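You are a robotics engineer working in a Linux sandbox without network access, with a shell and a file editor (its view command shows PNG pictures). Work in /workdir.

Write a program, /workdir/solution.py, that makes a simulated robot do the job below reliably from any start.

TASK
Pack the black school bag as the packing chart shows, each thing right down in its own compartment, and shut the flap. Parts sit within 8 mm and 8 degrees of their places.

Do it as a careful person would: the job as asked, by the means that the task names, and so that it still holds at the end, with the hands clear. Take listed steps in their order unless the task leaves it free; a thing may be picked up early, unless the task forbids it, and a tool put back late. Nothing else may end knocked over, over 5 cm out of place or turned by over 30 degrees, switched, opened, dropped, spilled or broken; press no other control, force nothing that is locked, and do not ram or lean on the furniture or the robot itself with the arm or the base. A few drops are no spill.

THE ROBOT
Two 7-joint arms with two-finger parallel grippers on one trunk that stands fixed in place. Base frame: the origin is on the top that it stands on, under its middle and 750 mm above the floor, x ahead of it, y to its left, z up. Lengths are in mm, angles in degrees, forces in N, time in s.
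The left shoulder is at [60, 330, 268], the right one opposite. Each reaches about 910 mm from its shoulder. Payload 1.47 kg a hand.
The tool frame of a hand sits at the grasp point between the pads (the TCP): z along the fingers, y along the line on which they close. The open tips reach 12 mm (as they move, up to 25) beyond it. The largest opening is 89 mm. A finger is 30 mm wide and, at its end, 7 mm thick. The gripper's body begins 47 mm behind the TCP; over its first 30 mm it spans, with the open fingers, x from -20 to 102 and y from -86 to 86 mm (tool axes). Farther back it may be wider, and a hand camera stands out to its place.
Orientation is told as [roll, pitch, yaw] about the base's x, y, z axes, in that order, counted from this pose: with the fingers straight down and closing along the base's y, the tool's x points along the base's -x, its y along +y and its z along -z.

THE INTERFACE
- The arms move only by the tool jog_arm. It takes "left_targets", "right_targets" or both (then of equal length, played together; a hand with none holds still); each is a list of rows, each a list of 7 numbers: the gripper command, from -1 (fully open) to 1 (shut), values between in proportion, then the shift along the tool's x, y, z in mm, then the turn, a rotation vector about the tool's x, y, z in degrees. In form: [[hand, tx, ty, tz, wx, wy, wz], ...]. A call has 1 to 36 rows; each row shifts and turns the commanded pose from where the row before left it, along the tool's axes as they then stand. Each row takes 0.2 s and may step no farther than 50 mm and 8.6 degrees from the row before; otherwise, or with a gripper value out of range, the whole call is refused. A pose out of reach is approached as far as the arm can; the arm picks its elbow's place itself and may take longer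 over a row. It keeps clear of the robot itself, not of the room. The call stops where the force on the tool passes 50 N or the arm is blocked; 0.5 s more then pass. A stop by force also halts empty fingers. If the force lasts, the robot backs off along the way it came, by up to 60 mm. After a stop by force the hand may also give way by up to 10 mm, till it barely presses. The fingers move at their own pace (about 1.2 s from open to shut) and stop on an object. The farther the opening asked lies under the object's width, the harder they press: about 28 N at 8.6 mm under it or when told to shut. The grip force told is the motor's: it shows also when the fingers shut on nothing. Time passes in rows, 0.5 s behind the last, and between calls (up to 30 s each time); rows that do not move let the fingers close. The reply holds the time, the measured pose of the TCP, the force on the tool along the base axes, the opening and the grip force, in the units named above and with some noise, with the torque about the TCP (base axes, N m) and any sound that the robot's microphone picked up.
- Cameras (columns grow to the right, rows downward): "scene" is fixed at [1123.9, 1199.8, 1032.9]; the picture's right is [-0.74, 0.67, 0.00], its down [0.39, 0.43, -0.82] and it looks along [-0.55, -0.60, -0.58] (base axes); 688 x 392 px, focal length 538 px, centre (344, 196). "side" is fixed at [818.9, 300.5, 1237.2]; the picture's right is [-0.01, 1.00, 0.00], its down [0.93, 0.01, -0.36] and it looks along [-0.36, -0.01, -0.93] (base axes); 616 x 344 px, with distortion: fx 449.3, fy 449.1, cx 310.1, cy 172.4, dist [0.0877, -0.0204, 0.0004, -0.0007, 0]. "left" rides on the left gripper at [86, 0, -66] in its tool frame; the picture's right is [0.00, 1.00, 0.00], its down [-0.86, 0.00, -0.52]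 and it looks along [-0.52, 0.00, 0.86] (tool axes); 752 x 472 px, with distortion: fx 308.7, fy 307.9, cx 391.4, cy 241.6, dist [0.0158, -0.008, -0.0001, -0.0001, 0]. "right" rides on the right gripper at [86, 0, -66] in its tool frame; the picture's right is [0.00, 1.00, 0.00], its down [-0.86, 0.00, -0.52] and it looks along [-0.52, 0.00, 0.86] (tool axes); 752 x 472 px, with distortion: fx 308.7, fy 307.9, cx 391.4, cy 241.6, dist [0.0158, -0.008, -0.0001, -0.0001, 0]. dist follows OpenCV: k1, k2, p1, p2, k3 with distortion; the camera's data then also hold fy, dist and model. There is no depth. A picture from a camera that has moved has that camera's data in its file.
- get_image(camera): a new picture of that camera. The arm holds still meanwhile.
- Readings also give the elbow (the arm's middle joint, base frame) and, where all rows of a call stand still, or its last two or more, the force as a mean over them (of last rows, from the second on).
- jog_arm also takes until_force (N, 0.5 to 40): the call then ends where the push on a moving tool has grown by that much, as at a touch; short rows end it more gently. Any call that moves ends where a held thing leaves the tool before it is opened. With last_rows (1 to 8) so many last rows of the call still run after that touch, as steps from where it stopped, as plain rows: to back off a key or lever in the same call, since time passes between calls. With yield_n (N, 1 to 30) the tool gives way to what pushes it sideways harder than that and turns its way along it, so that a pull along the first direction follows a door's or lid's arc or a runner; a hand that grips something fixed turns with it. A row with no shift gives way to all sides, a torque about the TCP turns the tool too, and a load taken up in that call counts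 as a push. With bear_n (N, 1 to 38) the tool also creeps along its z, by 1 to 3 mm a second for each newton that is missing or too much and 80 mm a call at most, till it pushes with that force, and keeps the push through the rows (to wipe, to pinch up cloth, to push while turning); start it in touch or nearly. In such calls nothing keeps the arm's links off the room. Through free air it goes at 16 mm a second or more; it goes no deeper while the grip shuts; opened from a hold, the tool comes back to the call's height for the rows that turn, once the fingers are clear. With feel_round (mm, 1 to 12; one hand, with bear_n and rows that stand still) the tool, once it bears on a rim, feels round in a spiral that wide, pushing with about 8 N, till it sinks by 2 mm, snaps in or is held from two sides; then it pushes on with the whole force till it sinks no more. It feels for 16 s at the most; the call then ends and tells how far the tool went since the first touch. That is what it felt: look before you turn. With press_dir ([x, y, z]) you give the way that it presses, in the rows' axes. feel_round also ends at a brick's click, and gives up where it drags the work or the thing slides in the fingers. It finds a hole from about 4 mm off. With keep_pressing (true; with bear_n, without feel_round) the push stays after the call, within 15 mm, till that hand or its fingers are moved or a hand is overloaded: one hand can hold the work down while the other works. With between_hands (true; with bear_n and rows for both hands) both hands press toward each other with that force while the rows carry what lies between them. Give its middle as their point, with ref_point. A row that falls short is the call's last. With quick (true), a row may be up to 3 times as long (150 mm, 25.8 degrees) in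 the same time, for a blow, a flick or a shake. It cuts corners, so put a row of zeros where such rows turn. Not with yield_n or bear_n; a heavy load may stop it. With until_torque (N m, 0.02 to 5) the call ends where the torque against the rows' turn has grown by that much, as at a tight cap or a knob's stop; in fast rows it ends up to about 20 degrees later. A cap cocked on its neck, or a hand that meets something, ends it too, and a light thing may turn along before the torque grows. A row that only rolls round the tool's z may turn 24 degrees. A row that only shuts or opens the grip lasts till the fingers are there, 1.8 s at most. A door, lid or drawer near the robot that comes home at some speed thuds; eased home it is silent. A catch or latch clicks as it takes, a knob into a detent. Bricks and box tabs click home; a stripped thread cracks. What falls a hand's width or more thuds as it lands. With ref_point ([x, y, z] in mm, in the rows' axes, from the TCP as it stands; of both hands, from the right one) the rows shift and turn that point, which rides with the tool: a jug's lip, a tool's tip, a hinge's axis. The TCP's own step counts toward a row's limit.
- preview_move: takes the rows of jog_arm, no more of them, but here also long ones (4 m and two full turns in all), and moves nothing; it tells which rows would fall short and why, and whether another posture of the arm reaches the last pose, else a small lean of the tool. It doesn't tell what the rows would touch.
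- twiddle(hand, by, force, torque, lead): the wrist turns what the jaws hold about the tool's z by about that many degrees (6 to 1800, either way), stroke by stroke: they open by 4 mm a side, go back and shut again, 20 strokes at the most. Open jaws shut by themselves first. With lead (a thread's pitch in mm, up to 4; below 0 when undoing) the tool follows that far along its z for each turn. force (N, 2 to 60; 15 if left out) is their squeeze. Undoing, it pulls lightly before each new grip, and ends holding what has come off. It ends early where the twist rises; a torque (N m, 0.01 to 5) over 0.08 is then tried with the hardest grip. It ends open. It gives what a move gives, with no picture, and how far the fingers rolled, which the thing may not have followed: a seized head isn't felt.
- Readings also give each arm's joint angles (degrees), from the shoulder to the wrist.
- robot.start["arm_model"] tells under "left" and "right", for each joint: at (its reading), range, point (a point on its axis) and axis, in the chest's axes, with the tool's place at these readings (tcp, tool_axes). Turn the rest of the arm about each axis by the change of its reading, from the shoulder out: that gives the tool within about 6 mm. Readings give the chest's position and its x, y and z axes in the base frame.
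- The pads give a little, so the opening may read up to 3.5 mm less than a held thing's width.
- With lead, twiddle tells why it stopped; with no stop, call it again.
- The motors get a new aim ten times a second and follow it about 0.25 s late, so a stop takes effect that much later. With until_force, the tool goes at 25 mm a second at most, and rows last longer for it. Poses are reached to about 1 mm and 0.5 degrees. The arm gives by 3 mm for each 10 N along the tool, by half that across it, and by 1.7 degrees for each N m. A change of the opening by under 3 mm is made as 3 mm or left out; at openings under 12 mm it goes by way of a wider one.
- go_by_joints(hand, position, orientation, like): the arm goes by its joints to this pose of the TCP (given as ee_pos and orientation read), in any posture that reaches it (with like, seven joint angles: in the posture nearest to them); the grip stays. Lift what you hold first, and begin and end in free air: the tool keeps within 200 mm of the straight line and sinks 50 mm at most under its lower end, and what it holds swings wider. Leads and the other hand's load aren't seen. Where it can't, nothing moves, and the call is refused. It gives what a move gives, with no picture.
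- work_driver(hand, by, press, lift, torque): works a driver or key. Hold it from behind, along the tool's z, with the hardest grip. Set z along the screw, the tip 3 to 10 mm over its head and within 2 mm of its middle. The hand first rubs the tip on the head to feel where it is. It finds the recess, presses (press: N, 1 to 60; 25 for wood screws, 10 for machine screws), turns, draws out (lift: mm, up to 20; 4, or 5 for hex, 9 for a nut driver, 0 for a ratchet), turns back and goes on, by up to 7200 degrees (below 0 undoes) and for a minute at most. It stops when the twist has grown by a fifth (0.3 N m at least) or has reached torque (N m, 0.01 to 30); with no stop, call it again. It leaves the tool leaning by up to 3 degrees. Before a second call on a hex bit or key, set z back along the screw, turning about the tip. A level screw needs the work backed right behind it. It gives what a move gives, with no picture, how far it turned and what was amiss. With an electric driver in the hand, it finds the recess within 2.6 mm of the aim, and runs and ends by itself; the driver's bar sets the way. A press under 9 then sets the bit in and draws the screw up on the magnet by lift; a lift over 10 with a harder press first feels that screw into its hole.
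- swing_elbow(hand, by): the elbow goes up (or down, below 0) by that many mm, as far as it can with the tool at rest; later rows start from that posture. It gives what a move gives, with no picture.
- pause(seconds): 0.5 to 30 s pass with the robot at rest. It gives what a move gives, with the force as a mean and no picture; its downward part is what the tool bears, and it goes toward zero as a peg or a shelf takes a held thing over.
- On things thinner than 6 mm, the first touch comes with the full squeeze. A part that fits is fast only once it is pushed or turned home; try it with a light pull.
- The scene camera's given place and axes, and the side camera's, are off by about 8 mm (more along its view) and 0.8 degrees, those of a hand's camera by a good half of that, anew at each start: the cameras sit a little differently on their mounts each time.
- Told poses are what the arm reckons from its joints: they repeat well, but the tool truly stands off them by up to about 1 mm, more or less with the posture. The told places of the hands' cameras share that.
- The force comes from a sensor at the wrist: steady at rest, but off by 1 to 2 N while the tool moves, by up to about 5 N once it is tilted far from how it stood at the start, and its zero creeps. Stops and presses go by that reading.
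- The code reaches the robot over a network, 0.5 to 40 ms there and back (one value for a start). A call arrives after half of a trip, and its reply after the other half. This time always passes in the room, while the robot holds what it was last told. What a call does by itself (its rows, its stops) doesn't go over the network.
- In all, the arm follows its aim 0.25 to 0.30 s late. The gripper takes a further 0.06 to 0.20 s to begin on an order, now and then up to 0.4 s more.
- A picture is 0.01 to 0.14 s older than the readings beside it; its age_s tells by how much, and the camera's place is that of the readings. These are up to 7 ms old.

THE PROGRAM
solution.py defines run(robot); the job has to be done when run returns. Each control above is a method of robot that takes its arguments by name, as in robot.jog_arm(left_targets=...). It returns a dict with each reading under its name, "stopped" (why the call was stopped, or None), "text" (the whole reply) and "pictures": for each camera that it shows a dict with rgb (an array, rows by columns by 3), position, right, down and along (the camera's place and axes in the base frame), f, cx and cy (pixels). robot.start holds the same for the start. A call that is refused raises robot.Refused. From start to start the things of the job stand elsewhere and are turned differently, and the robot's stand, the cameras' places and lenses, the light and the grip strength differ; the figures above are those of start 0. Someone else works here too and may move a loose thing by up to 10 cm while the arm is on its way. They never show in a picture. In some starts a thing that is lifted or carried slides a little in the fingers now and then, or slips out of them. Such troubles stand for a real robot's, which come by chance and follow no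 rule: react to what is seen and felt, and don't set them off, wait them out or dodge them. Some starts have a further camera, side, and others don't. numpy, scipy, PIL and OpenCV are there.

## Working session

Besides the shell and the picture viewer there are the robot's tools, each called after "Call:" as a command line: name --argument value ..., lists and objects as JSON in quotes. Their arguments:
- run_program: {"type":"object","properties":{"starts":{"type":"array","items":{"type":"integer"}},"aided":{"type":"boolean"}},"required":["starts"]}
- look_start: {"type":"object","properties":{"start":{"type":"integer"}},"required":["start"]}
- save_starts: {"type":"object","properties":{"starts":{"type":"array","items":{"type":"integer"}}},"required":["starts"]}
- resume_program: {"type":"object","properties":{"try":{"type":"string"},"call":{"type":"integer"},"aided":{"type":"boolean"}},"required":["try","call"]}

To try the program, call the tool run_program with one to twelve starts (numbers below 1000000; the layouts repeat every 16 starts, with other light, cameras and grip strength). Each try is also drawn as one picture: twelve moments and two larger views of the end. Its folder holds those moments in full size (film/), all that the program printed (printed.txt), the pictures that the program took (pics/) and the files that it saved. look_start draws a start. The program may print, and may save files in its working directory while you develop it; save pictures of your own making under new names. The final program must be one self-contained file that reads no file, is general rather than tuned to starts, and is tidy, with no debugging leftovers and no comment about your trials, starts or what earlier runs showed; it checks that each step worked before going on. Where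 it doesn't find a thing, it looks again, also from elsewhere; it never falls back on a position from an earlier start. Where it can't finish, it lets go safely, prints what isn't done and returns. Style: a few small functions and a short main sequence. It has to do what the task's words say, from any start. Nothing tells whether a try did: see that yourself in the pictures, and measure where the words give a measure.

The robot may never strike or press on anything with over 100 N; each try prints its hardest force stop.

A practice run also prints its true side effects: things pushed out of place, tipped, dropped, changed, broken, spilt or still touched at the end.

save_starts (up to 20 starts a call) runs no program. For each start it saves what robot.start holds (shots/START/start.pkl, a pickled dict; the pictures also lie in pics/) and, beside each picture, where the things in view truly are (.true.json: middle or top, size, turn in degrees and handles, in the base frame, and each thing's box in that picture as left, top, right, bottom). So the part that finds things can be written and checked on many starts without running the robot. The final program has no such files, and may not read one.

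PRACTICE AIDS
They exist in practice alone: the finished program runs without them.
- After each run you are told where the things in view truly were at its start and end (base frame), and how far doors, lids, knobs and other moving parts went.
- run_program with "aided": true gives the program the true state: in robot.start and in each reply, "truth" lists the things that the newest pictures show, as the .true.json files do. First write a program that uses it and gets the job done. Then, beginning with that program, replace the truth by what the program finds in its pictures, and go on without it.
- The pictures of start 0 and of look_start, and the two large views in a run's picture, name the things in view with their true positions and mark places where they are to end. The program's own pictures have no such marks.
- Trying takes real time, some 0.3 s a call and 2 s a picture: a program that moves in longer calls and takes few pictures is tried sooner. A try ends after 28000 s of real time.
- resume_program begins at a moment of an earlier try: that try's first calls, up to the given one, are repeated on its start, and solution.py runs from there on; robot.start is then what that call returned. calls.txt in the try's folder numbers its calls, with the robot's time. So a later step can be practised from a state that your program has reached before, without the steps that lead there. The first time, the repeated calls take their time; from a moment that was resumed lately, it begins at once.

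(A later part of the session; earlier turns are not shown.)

View /workdir/runs/004_start0/film.png

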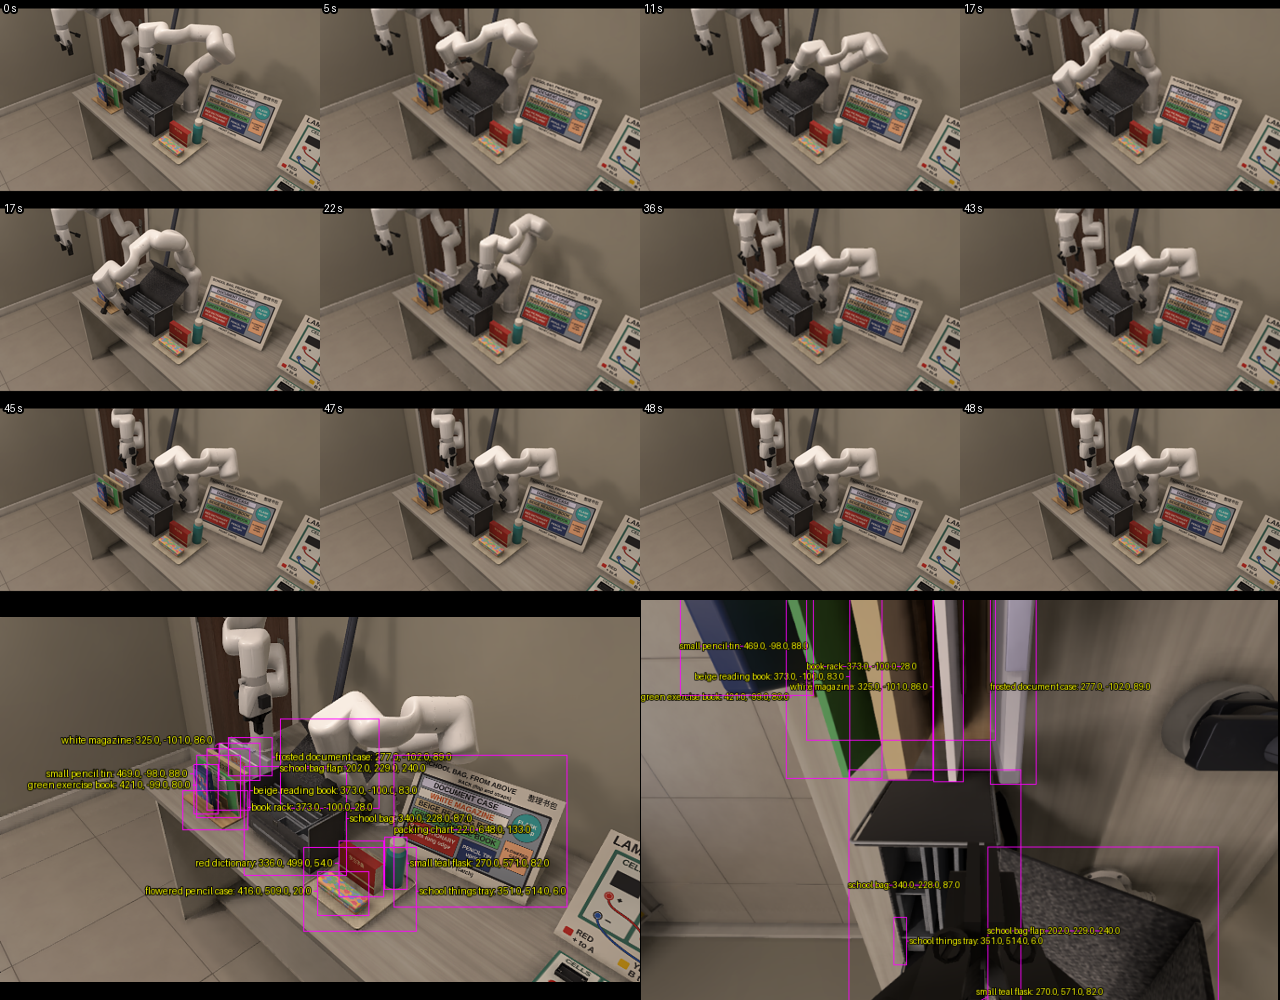

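```bash
cd /workdir/runs/004_start0; ls . pics film | head -120 | tr '\n' ' '; head -c 5000 printed.txt | tail -c 3200; head -20 calls.txt | cut -c1-200
```

```text
.: calls.txt film film.png pics printed.txt snap_01_left.pkl snap_02_left.pkl snap_03_left.pkl snap_04_left.pkl snap_05_left.pkl snap_06_left.pkl snap_07_left.pkl snap_08_left.pkl snap_09_left.pkl snap_10_scene.pkl snap_11_side.pkl snap_12_left.pkl snap_13_left.pkl snap_14_left.pkl snap_15_left.pkl snap_16_right.pkl snap_17_right.pkl snap_18_right.pkl snap_19_right.pkl snap_20_right.pkl snap_21_right.pkl snap_22_right.pkl snap_23_scene.pkl snap_24_right.pkl snap_25_scene.pkl snap_26_right.pkl snap_27_scene.pkl solution.py  film: 00_0s.png 01_5s.png 02_11s.png 03_17s.png 04_17s.png 05_22s.png 06_36s.png 07_43s.png 08_45s.png 09_47s.png 10_48s.png 11_48s.png  pics: 000_left.json 000_left.png 000_right.json 000_right.png 000_scene.json 000_scene.png 000_side.json 000_side.png 002_left.json 002_left.png 004_left.json 004_left.png 007_left.json 007_left.png 009_left.json 009_left.png 011_left.json 011_left.png 014_left.json 014_left.png 016_left.json 016_left.png 018_left.json 018_left.png 021_left.json 021_left.png 022_scene.json 022_scene.png 023_side.json 023_side.png 025_left.json 025_left.png 028_left.json 028_left.png 031_left.json 031_left.png 033_left.json 033_left.png 035_right.json 035_right.png 038_right.json 038_right.png 040_right.json 040_right.png 042_right.json 042_right.png 045_right.json 045_right.png 047_right.json 047_right.png 049_right.json 049_right.png 050_scene.json 050_scene.png 052_right.json 052_right.png 053_scene.json 053_scene.png 055_right.json 055_right.png 056_scene.json 056_scene.png left t 1.0 p [372.4 274.  400.2] err [-0.6  0.   0.2] 0.14 q [  72.6  -42.4  -37.   114.1  -24.4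  100.8 -141.3] F [0.1 0.  0.5] gap 88.8 []
time: 1.0
left_ee_pos: [372.4, 274.0, 400.2]
left_orientation: [-0.1, -0.1, 0.0]
left_contact_force: [0.1, 0.0, 0.5]
left_wrist_torque: [0.01, 0.01, 0.0]
left_finger_gap: 88.8
left_finger_force: 0.1
left_joint angles: [72.6, -42.4, -37.0, 114.1, -24.4, 100.8, -141.3]
left_elbow: [40.1, 497.8, 513.0]
right_ee_pos: [549.5, -329.8, 352.4]
right_orientation: [0.0, -0.1, 0.0]
right_contact_force: [0.0, 0.0, 0.0]
right_wrist_torque: [0.0, 0.0, 0.0]
right_finger_gap: 88.8
right_finger_force: 0.1
right_joint angles: [106.1, -31.3, -83.0, 92.0, -31.1, 91.8, -156.8]
right_elbow: [151.0, -457.0, 522.0]
left joints allow a turn about the tool's z of: [90.0, -360.0]
chest position: [0.1, 0.1, 268.0]
chest axes: [[1.0, 0.0, 0.0], [0.0, 1.0, 0.0], [0.0, 0.0, 1.0]]
dict_keys(['stopped', 'text', 'time', 'left_ee_pos', 'left_orientation', 'left_contact_force', 'left_wrist_torque', 'left_finger_gap', 'left_finger_force', 'left_joint angles', 'left_elbow', 'right_ee_pos', 'right_orientation', 'right_contact_force', 'right_wrist_torque', 'right_finger_gap', 'right_finger_force', 'right_joint angles', 'right_elbow', "left joints allow a turn about the tool's z of", 'chest position', 'chest axes', 'truth', 'pictures']) 0.41518068313598633
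taken
dict_keys(['stopped', 'text', 'taken', 'truth', 'pictures']) 1.37227201461792
left t 3.2 p [399.7 231.1 399.2] err [-0.3  1.1 -0.8] 0.3 q [  92.9   -5.8  -76.2   88.8    2.2  116.4 -161.2] F [0.  0.2 0.2] gap 88.8 []
left t 5.2 p [370.9 228.6 301. ] err [ 0.9 -1.4  1. ] 0.22 q [  84.7  -20.9  -61.1  112.9   -6.5  100.3 -151. ] F [ 0.1 -0.1  0.2] gap 88.8 []
left t 8.1 p [359.9 230.3 380.4] err [-0.1  0.3  0.4] 0.33 q [ 52.2 -33.8 -22.7 119.5 -12.6  92.2 -57.1] F [-0.1  0.   0.1] gap 88.8 []
left t 9.3 p [359.3 149.9 299.2] err [-0.7 -0.1 -0.8] 0.28 q [ 54.8 -27.  -19.2 129.3  -9.   76.6 -50.6] F [-0.1  0.1  0.5] gap 88.8 []
left t 10.7 p [340.  280.5 299. ] err [ 0.   0.5 -1. ] 0.79 q [ 46.1 -54.9 -39.6 142.5  -7.4  76.4 -71. ] F [ 0.   0.2 -0.1] gap 88.8 []
left t 13.7 p [401.1 228.9 380.1] err [ 1.1 -1.1  0.1] 0.52 q [ 27.1 -22.8  -7.8 114.   -3.5  88.8  15. ] F [ 0.6 -0.2  0.2] gap 88.8 []
left t 15.0 p [460.3 230.2 250.3] err [0.3 0.2 0.3] 0.3 q [ 25.4 -11.7 -10.7 125.4  -2.3  66.4  10.9] F [0.  0.  0.3] gap 88.8 []
left t 16.5 p [520.1 230.6 179.6] err [ 0.1  0.6 -0.4] 0.27 q [ 21.5  23.5 -12.7  93.1   6.4  88.8   2.2] F [0.1 0.3 0.2] gap 88.8 []
left t 20.8 p [379.3 230.2 380.1] err [-0.7  0.2  0.1] 0.3 q [ 14.2 -27.    2.3 117.6   1.   89.1 101.2] F [0. 0. 0.] gap 88.8 []
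left t 22.4 p [349.8 400.2 300.1] err [-0.2  0.2  0.1] 0.41 q [  6.7 -37.3 -15.4 136.5  -9.   80.   80.9] F [-0.1  0.   0.1] gap 88.8 []
left t 27.5 p [350.3 479.6 299.9] err [ 0.3 -0.4 -0.1] 0.24 q [ 45.4 -54.5 -47.3 129.8 -37.   93.1 -79.1] F [-0.1  0.1  0. ] gap 88.8 []
left t 30.5 p [379.6 500.1 300.7] err [-0.4  0.1  0.7] 0.14 q [  80.7  -58.   -64.9  106.3  -44.5  120.3 -159.3] F [-0.5  0.   0.1] gap 88.8 []
right t 32.5 p [ 419.6 -120.1  349.7] err [-0.4 -0.1 -0.3] 0.19 q [ 132.   -25.5  -88.6   91.3  -11.1 1.0 s jog_arm
2 1.0 s get_image
3 3.2 s jog_arm
4 3.2 s get_image
5 5.2 s jog_arm
6 5.2 s get_image
7 8.1 s jog_arm
8 8.2 s get_image
9 9.3 s jog_arm
10 9.3 s get_image
11 10.7 s jog_arm
12 10.7 s get_image
13 13.7 s jog_arm
14 13.7 s get_image
15 15.0 s jog_arm
16 15.0 s get_image
17 16.5 s jog_arm
18 16.6 s get_image
19 16.6 s get_image
20 16.6 s get_image
```

```bash
cd /workdir; cat > mont.py <<'E'
import sys,cv2,numpy as np
def mont(ims,out,cols=2,gam=1.0,scale=1.0,labels=None):
    L=[]
    for i,f in enumerate(ims):
        im=cv2.imread(f) if isinstance(f,str) else f
        im=(255*(im/255.)**gam).astype(np.uint8)
        if scale!=1: im=cv2.resize(im,None,fx=scale,fy=scale,interpolation=cv2.INTER_CUBIC if scale>1 else cv2.INTER_AREA)
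        lab=labels[i] if labels else (f.split('/')[-1] if isinstance(f,str) else str(i))
        cv2.putText(im,lab,(5,18),0,.55,(0,255,255),1,cv2.LINE_AA); L.append(im)
    h=max(i.shape[0] for i in L);w=max(i.shape[1] for i in L)
    rows=-(-len(L)//cols); M=np.zeros((rows*h,cols*w,3),np.uint8)
    for k,i in enumerate(L): M[k//cols*h:k//cols*h+i.shape[0],k%cols*w:k%cols*w+i.shape[1]]=i
    cv2.imwrite(out,M)
if __name__=='__main__':
    mont(sys.argv[5:],sys.argv[1],int(sys.argv[2]),float(sys.argv[3]),float(sys.argv[4]))
E
P=runs/004_start0/pics; python3 mont.py v/a.png 2 0.6 1 $P/0{04,07,09,11,14,16}_left.png;  python3 mont.py v/b.png 2 0.6 1 $P/0{18,21,25,28,31,33}_left.png; python3 mont.py v/c.png 2 0.7 1 $P/0{35,38,40,42,52,55}_right.png
```

```text
(no output)
```

View /workdir/v/a.png

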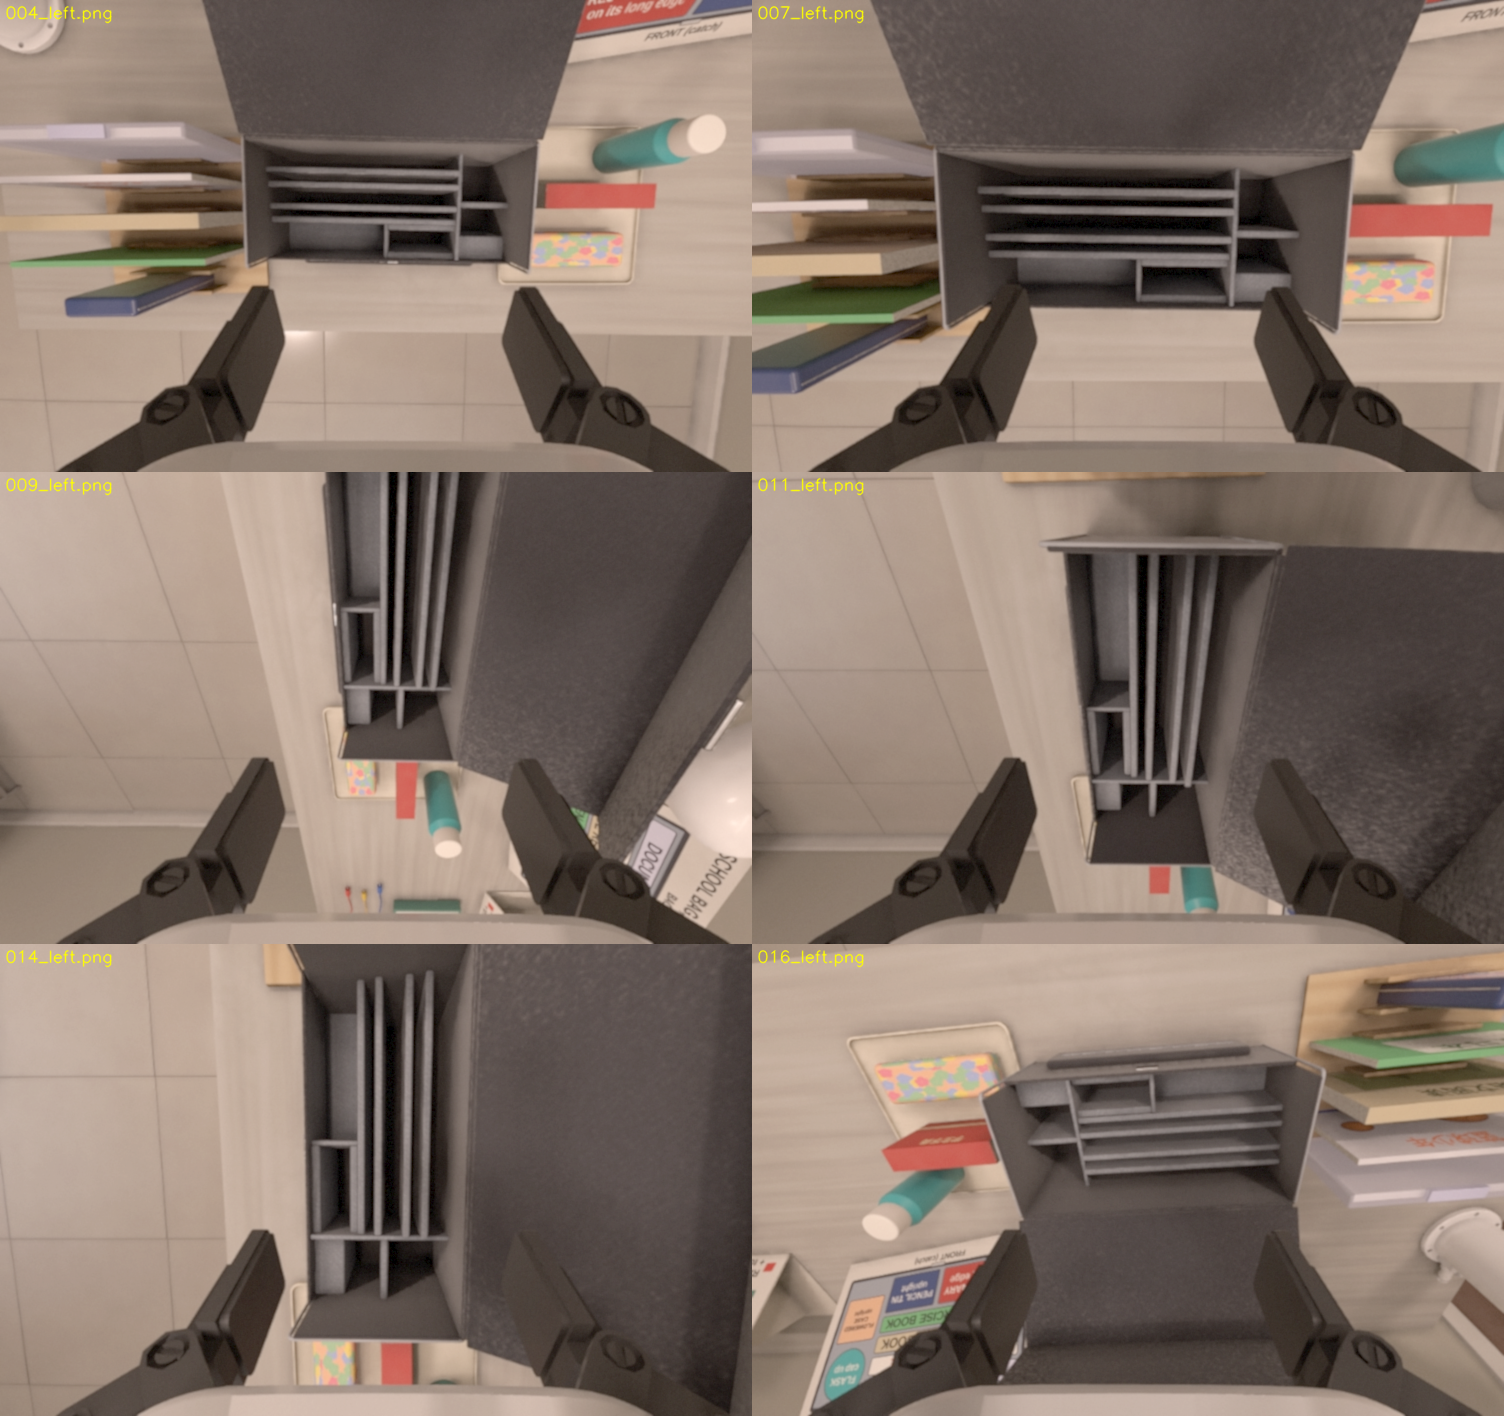

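View /workdir/v/b.png

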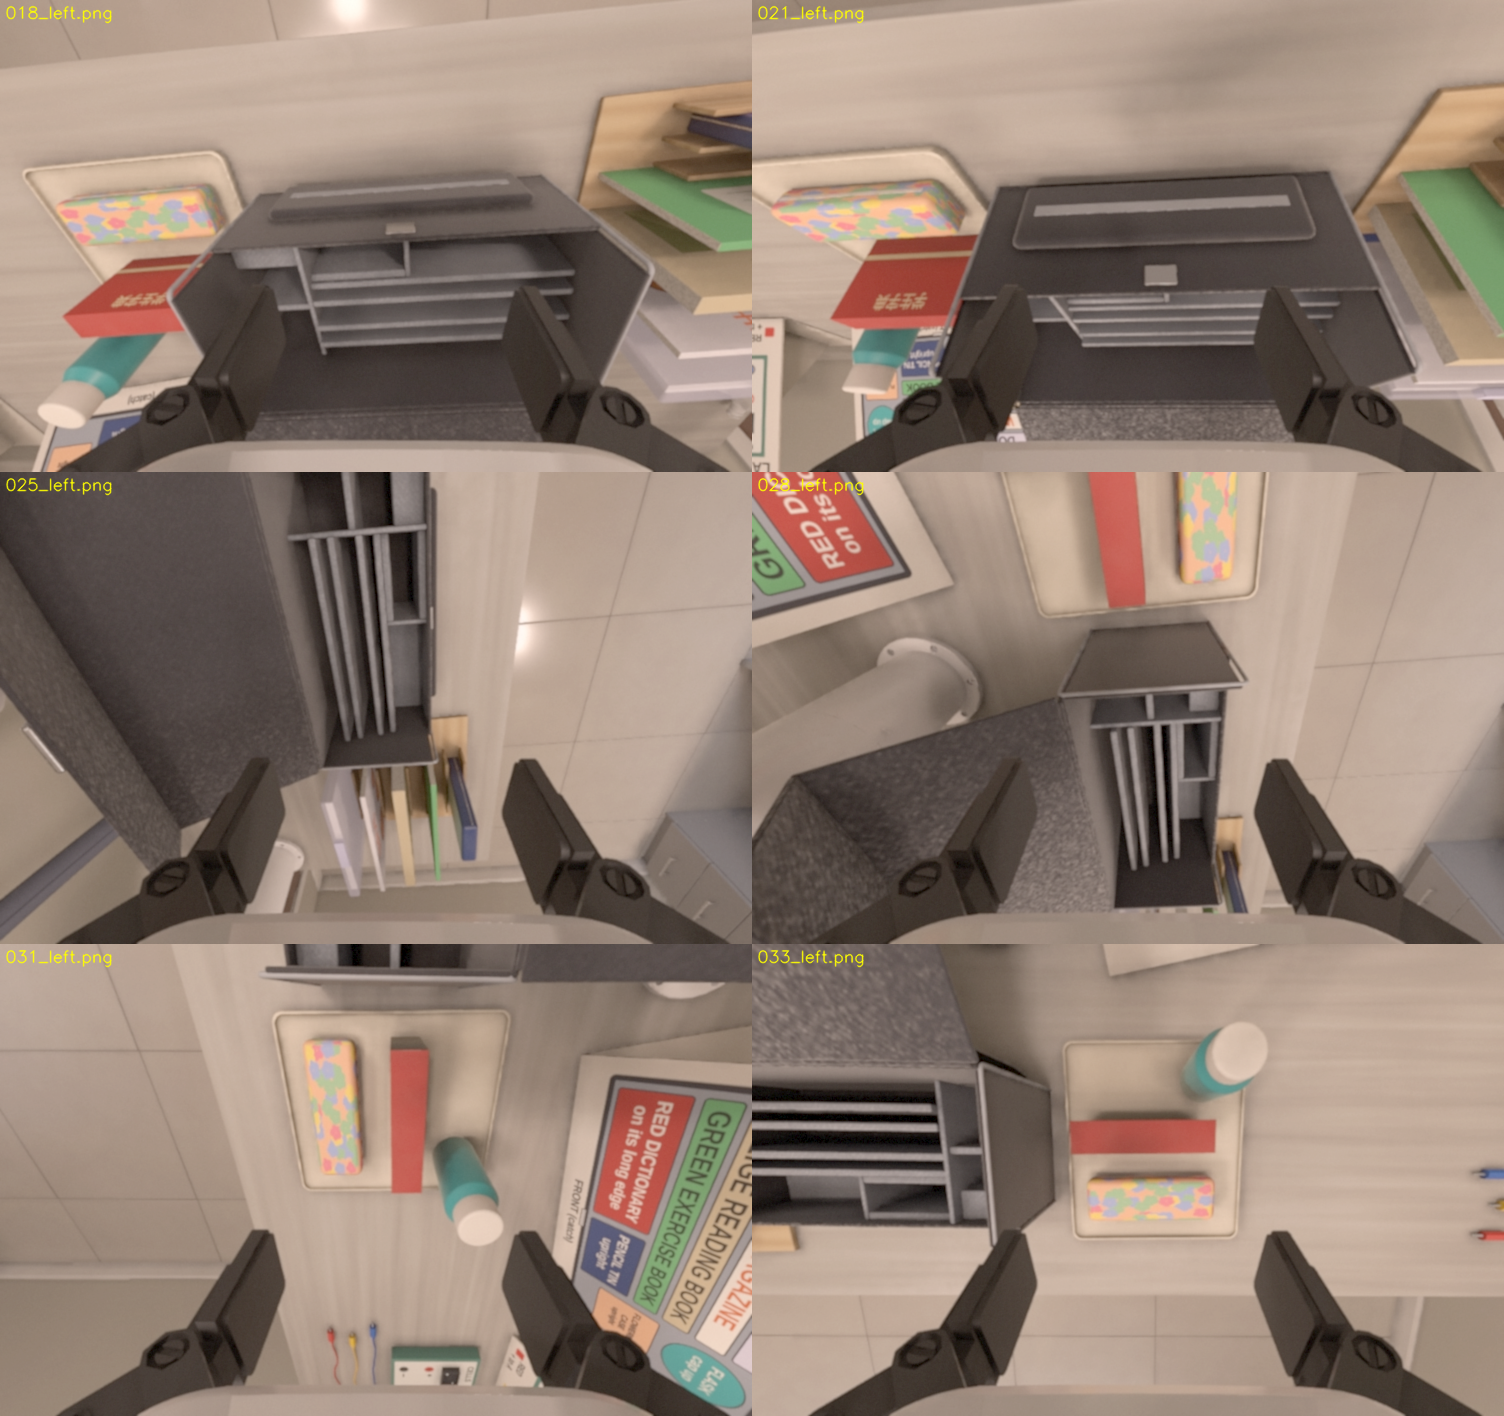

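View /workdir/v/c.png

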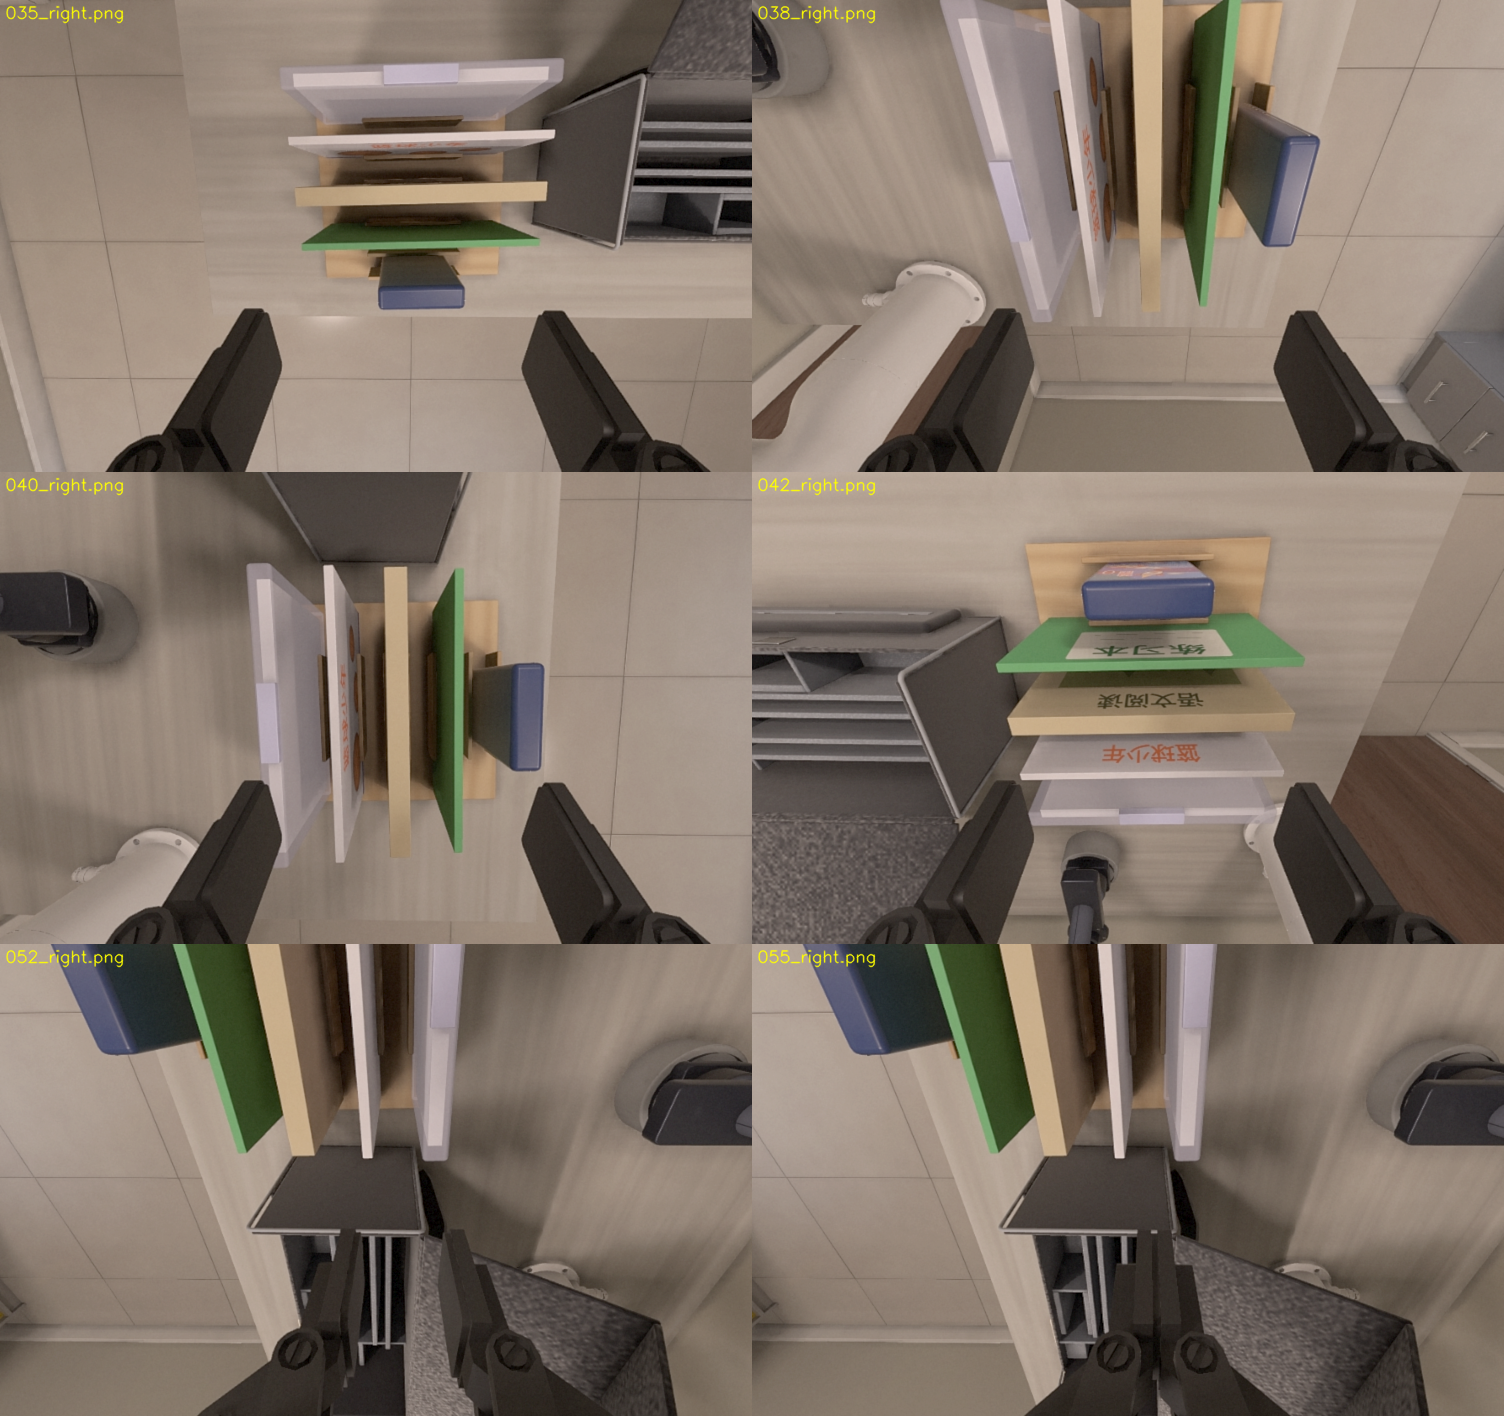

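```bash
cd /workdir; cat > ba.py <<'E'
import cv2,numpy as np,json,glob,sys,pickle
from scipy.spatial.transform import Rotation as Rot
from scipy.optimize import least_squares
def load(f):
    j=json.load(open(f.replace('.png','.json'))); j['im']=cv2.imread(f); j['f_']=f
    j['R']=Rot.from_matrix(np.array([j['right'],j['down'],j['along']]).T).as_matrix(); j['p']=np.array(j['position'])
    j['K']=np.array([[j['f'],0,j['cx']],[0,j.get('fy',j['f']),j['cy']],[0,0,1]]); j['D']=np.array(j.get('dist',[0]*5),float)
    return j
def pose(j,m): return j['R']@Rot.from_rotvec(np.radians(m[3:6])).as_matrix(), j['p']+j['R']@m[:3]
def calib(files):
    V=[load(f) for f in files]; sift=cv2.SIFT_create(contrastThreshold=0.01)
    for v in V:
        g=cv2.cvtColor(v['im'],cv2.COLOR_BGR2GRAY); g=(255*(g/255.)**.6).astype(np.uint8)
        k,d=sift.detectAndCompute(g,None); v['k']=cv2.undistortPoints(np.array([x.pt for x in k])[:,None]-0.25+0.5,v['K'],v['D'])[:,0]; v['d']=d
    M=[]
    bf=cv2.BFMatcher()
    for i in range(len(V)):
        for j in range(i):
            ms=[a for a,b in bf.knnMatch(V[i]['d'],V[j]['d'],2) if a.distance<.75*b.distance]
            if not ms: continue
            a=np.c_[V[i]['k'][[m.queryIdx for m in ms]],np.ones(len(ms))]; b=np.c_[V[j]['k'][[m.trainIdx for m in ms]],np.ones(len(ms))]
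            ok=np.linalg.norm(a-b,axis=1)>.02
            M.append((i,j,a[ok],b[ok]))
    def res(m):
        o=[]
        for i,j,a,b in M:
            Ri,pi=pose(V[i],m);Rj,pj=pose(V[j],m)
            A=a@Ri.T;B=b@Rj.T;t=pj-pi
            n1=np.cross(t,A);n2=np.cross(B,t)
            e=(n1*B).sum(1)/np.sqrt(((n1@Rj)[:,:2]**2).sum(1)+((n2@Ri)[:,:2]**2).sum(1))
            o.append(e*308)
        return np.concatenate(o)
    m=np.zeros(6)
    for sc in (4,2,1,.5): m=least_squares(res,m,loss='arctan',f_scale=sc).x
    r=res(m); print(np.round(m,2),len(r),(abs(r)<1).sum(),np.median(abs(r[abs(r)<2])))
    return m
if __name__=='__main__':
    d=sys.argv[1]; out={}
    for c in ('left','right'):
        out[c]=calib(sorted(glob.glob(f'{d}/pics/*_{c}.png'))[:14 if c=='left' else 7])
    pickle.dump(out,open(d+'/mount.pkl','wb'))
E
time python3 ba.py runs/004_start0
python3 -c "
import cv2,numpy as np
def crop(f,x0,y0,x1,y1,s,out,g=.55):
    im=cv2.imread(f)[y0:y1,x0:x1]; im=(255*(im/255.)**g).astype(np.uint8)
    im=cv2.resize(im,None,fx=s,fy=s,interpolation=cv2.INTER_CUBIC)
    for x in range(-(-x0//20)*20,x1,20): cv2.putText(im,str(x),(int((x-x0+.5)*s),12),0,.4,(0,255,255)); cv2.line(im,(int((x-x0+.5)*s),0),(int((x-x0+.5)*s),20),(0,255,255))
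    for y in range(-(-y0//20)*20,y1,20): cv2.putText(im,str(y),(0,int((y-y0+.5)*s)),0,.4,(0,255,255)); cv2.line(im,(0,int((y-y0+.5)*s)),(30,int((y-y0+.5)*s)),(0,255,255))
    cv2.imwrite(out,im)
crop('runs/004_start0/pics/007_left.png',170,130,620,345,4,'v/a.png')
crop('runs/004_start0/pics/016_left.png',215,90,590,290,4,'v/b.png')
"
```

```text
[ -1.12   5.01 -10.45  -0.11   0.04  -0.26] 5213 1644 0.27276697303992065
[-1.12  2.63  2.    0.67 -0.89 -0.1 ] 1089 205 0.3234591583873029
real	0m12.221s
user	0m18.500s
sys	0m0.523s
```

View /workdir/v/a.png

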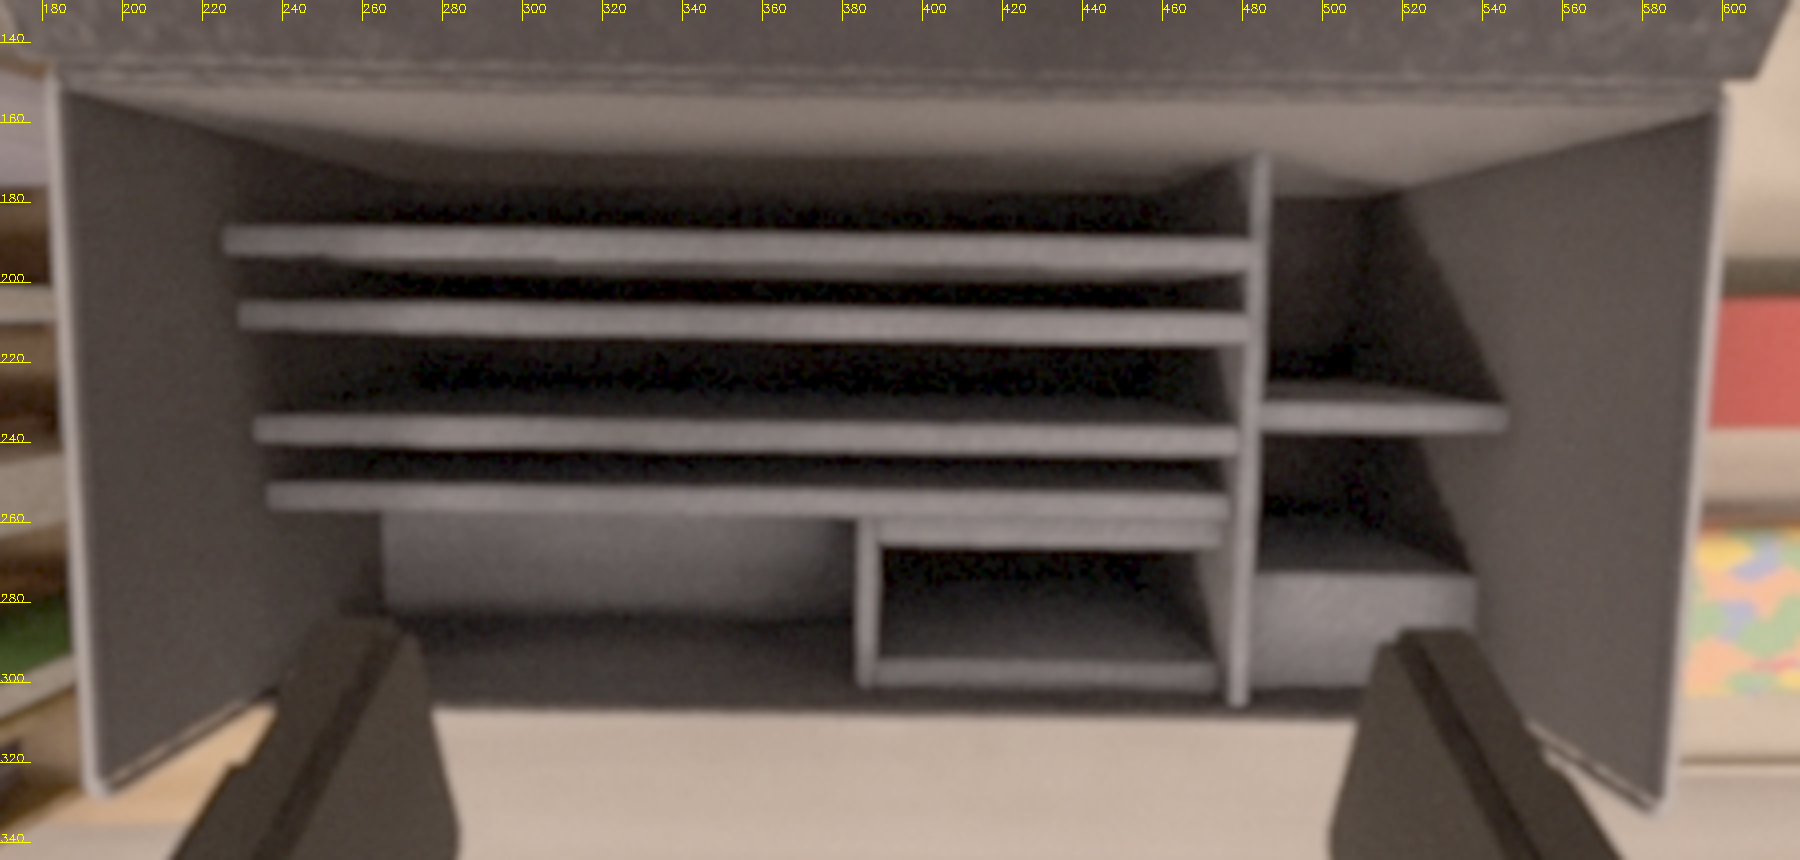

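View /workdir/v/b.png

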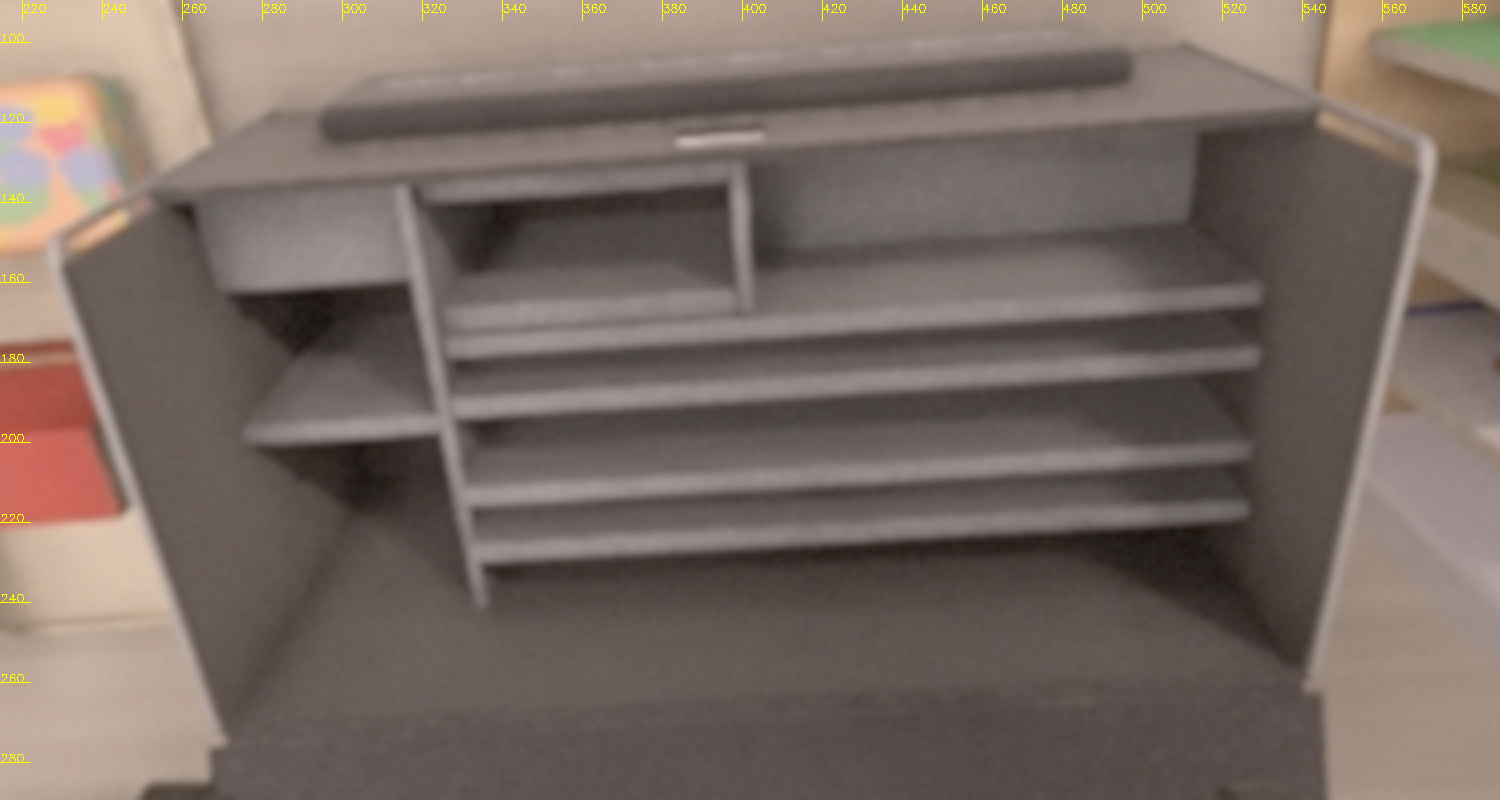

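```bash
cd /workdir; cat > tri.py <<'E'
from ba import *
def ray(v,m,uv):
    R,p=pose(v,m); x=cv2.undistortPoints(np.array([[uv]],float),v['K'],v['D'])[0,0]; d=R@np.r_[x,1]; return p,d/np.linalg.norm(d)
def tri(rs):
    A=sum(np.eye(3)-np.outer(d,d) for p,d in rs); b=sum((np.eye(3)-np.outer(d,d))@p for p,d in rs)
    X=np.linalg.solve(A,b); return X,max(np.linalg.norm(np.cross(X-p,d)) for p,d in rs)
if __name__=='__main__':
    m=pickle.load(open('runs/004_start0/mount.pkl','rb'))['left']
    A=load('runs/004_start0/pics/007_left.png');B=load('runs/004_start0/pics/016_left.png')
    pts={'d1R':((224,241),(1247,509)),'d2R':((239,314),(1252,450)),'d3R':((255,428),(1260,354)),'d4R':((268,494),(1262,292)),
    'crossback':((1260,156),(481,607)),'crossfront':((1238,705),(402,186)),'flaskdiv':((1507,418),(245,435)),'pad':((1476,577),(218,292)),'tinfront':((864,685),(738,163)),
    'tinback':((868,518),(746,312)),'tinpadb':((882,545),(736,290)),'tinpadf':((877,658),(731,186)),'frontR':((95,788),(1428,148)),'frontL':((1660,803),(55,255)),'backR':((53,80),(1308,682)),'backL':((1718,95),(222,738)),
    'floor':((383,510),(1190,225))}
    c=np.array([340,228,0]);Rb=Rot.from_euler('z',-1,degrees=True).as_matrix()
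    for k,(a,b) in pts.items():
        X,e=tri([ray(A,m,(a[0]/4+170,a[1]/4+130)),ray(B,m,(b[0]/4+215,b[1]/4+90))])
        print('%-11s'%k,np.round(Rb.T@(X-c),1),round(e,1))
E
python3 tri.py
```

```text
d1R         [ -29.5 -151.3  123.2] 0.2
d2R         [ -13.  -152.1  116.9] 0.0
d3R         [  14.4 -152.4  110.5] 0.1
d4R         [  31.2 -152.   105.8] 0.3
crossback   [-54.1  85.4 116.2] 0.5
crossfront  [ 77.6  86.7 113.8] 0.2
flaskdiv    [  6.3 150.2 108. ] 0.0
pad         [ 47.8 150.4  98.2] 0.2
tinfront    [ 76.6  -4.4 106.9] 0.3
tinback     [ 34.5  -4.4 105. ] 0.1
tinpadb     [ 41.2  -1.3 105.2] 0.4
tinpadf     [ 70.2  -1.7 104.8] 0.2
frontR      [  82.1 -157.1  167.5] 0.5
frontL      [ 78.4 155.5 169. ] 0.2
backR       [ -55.  -152.2  177.5] 0.2
backL       [-58.9 151.4 174.3] 0.4
floor       [  41.2 -141.5   66.5] 1.1
```

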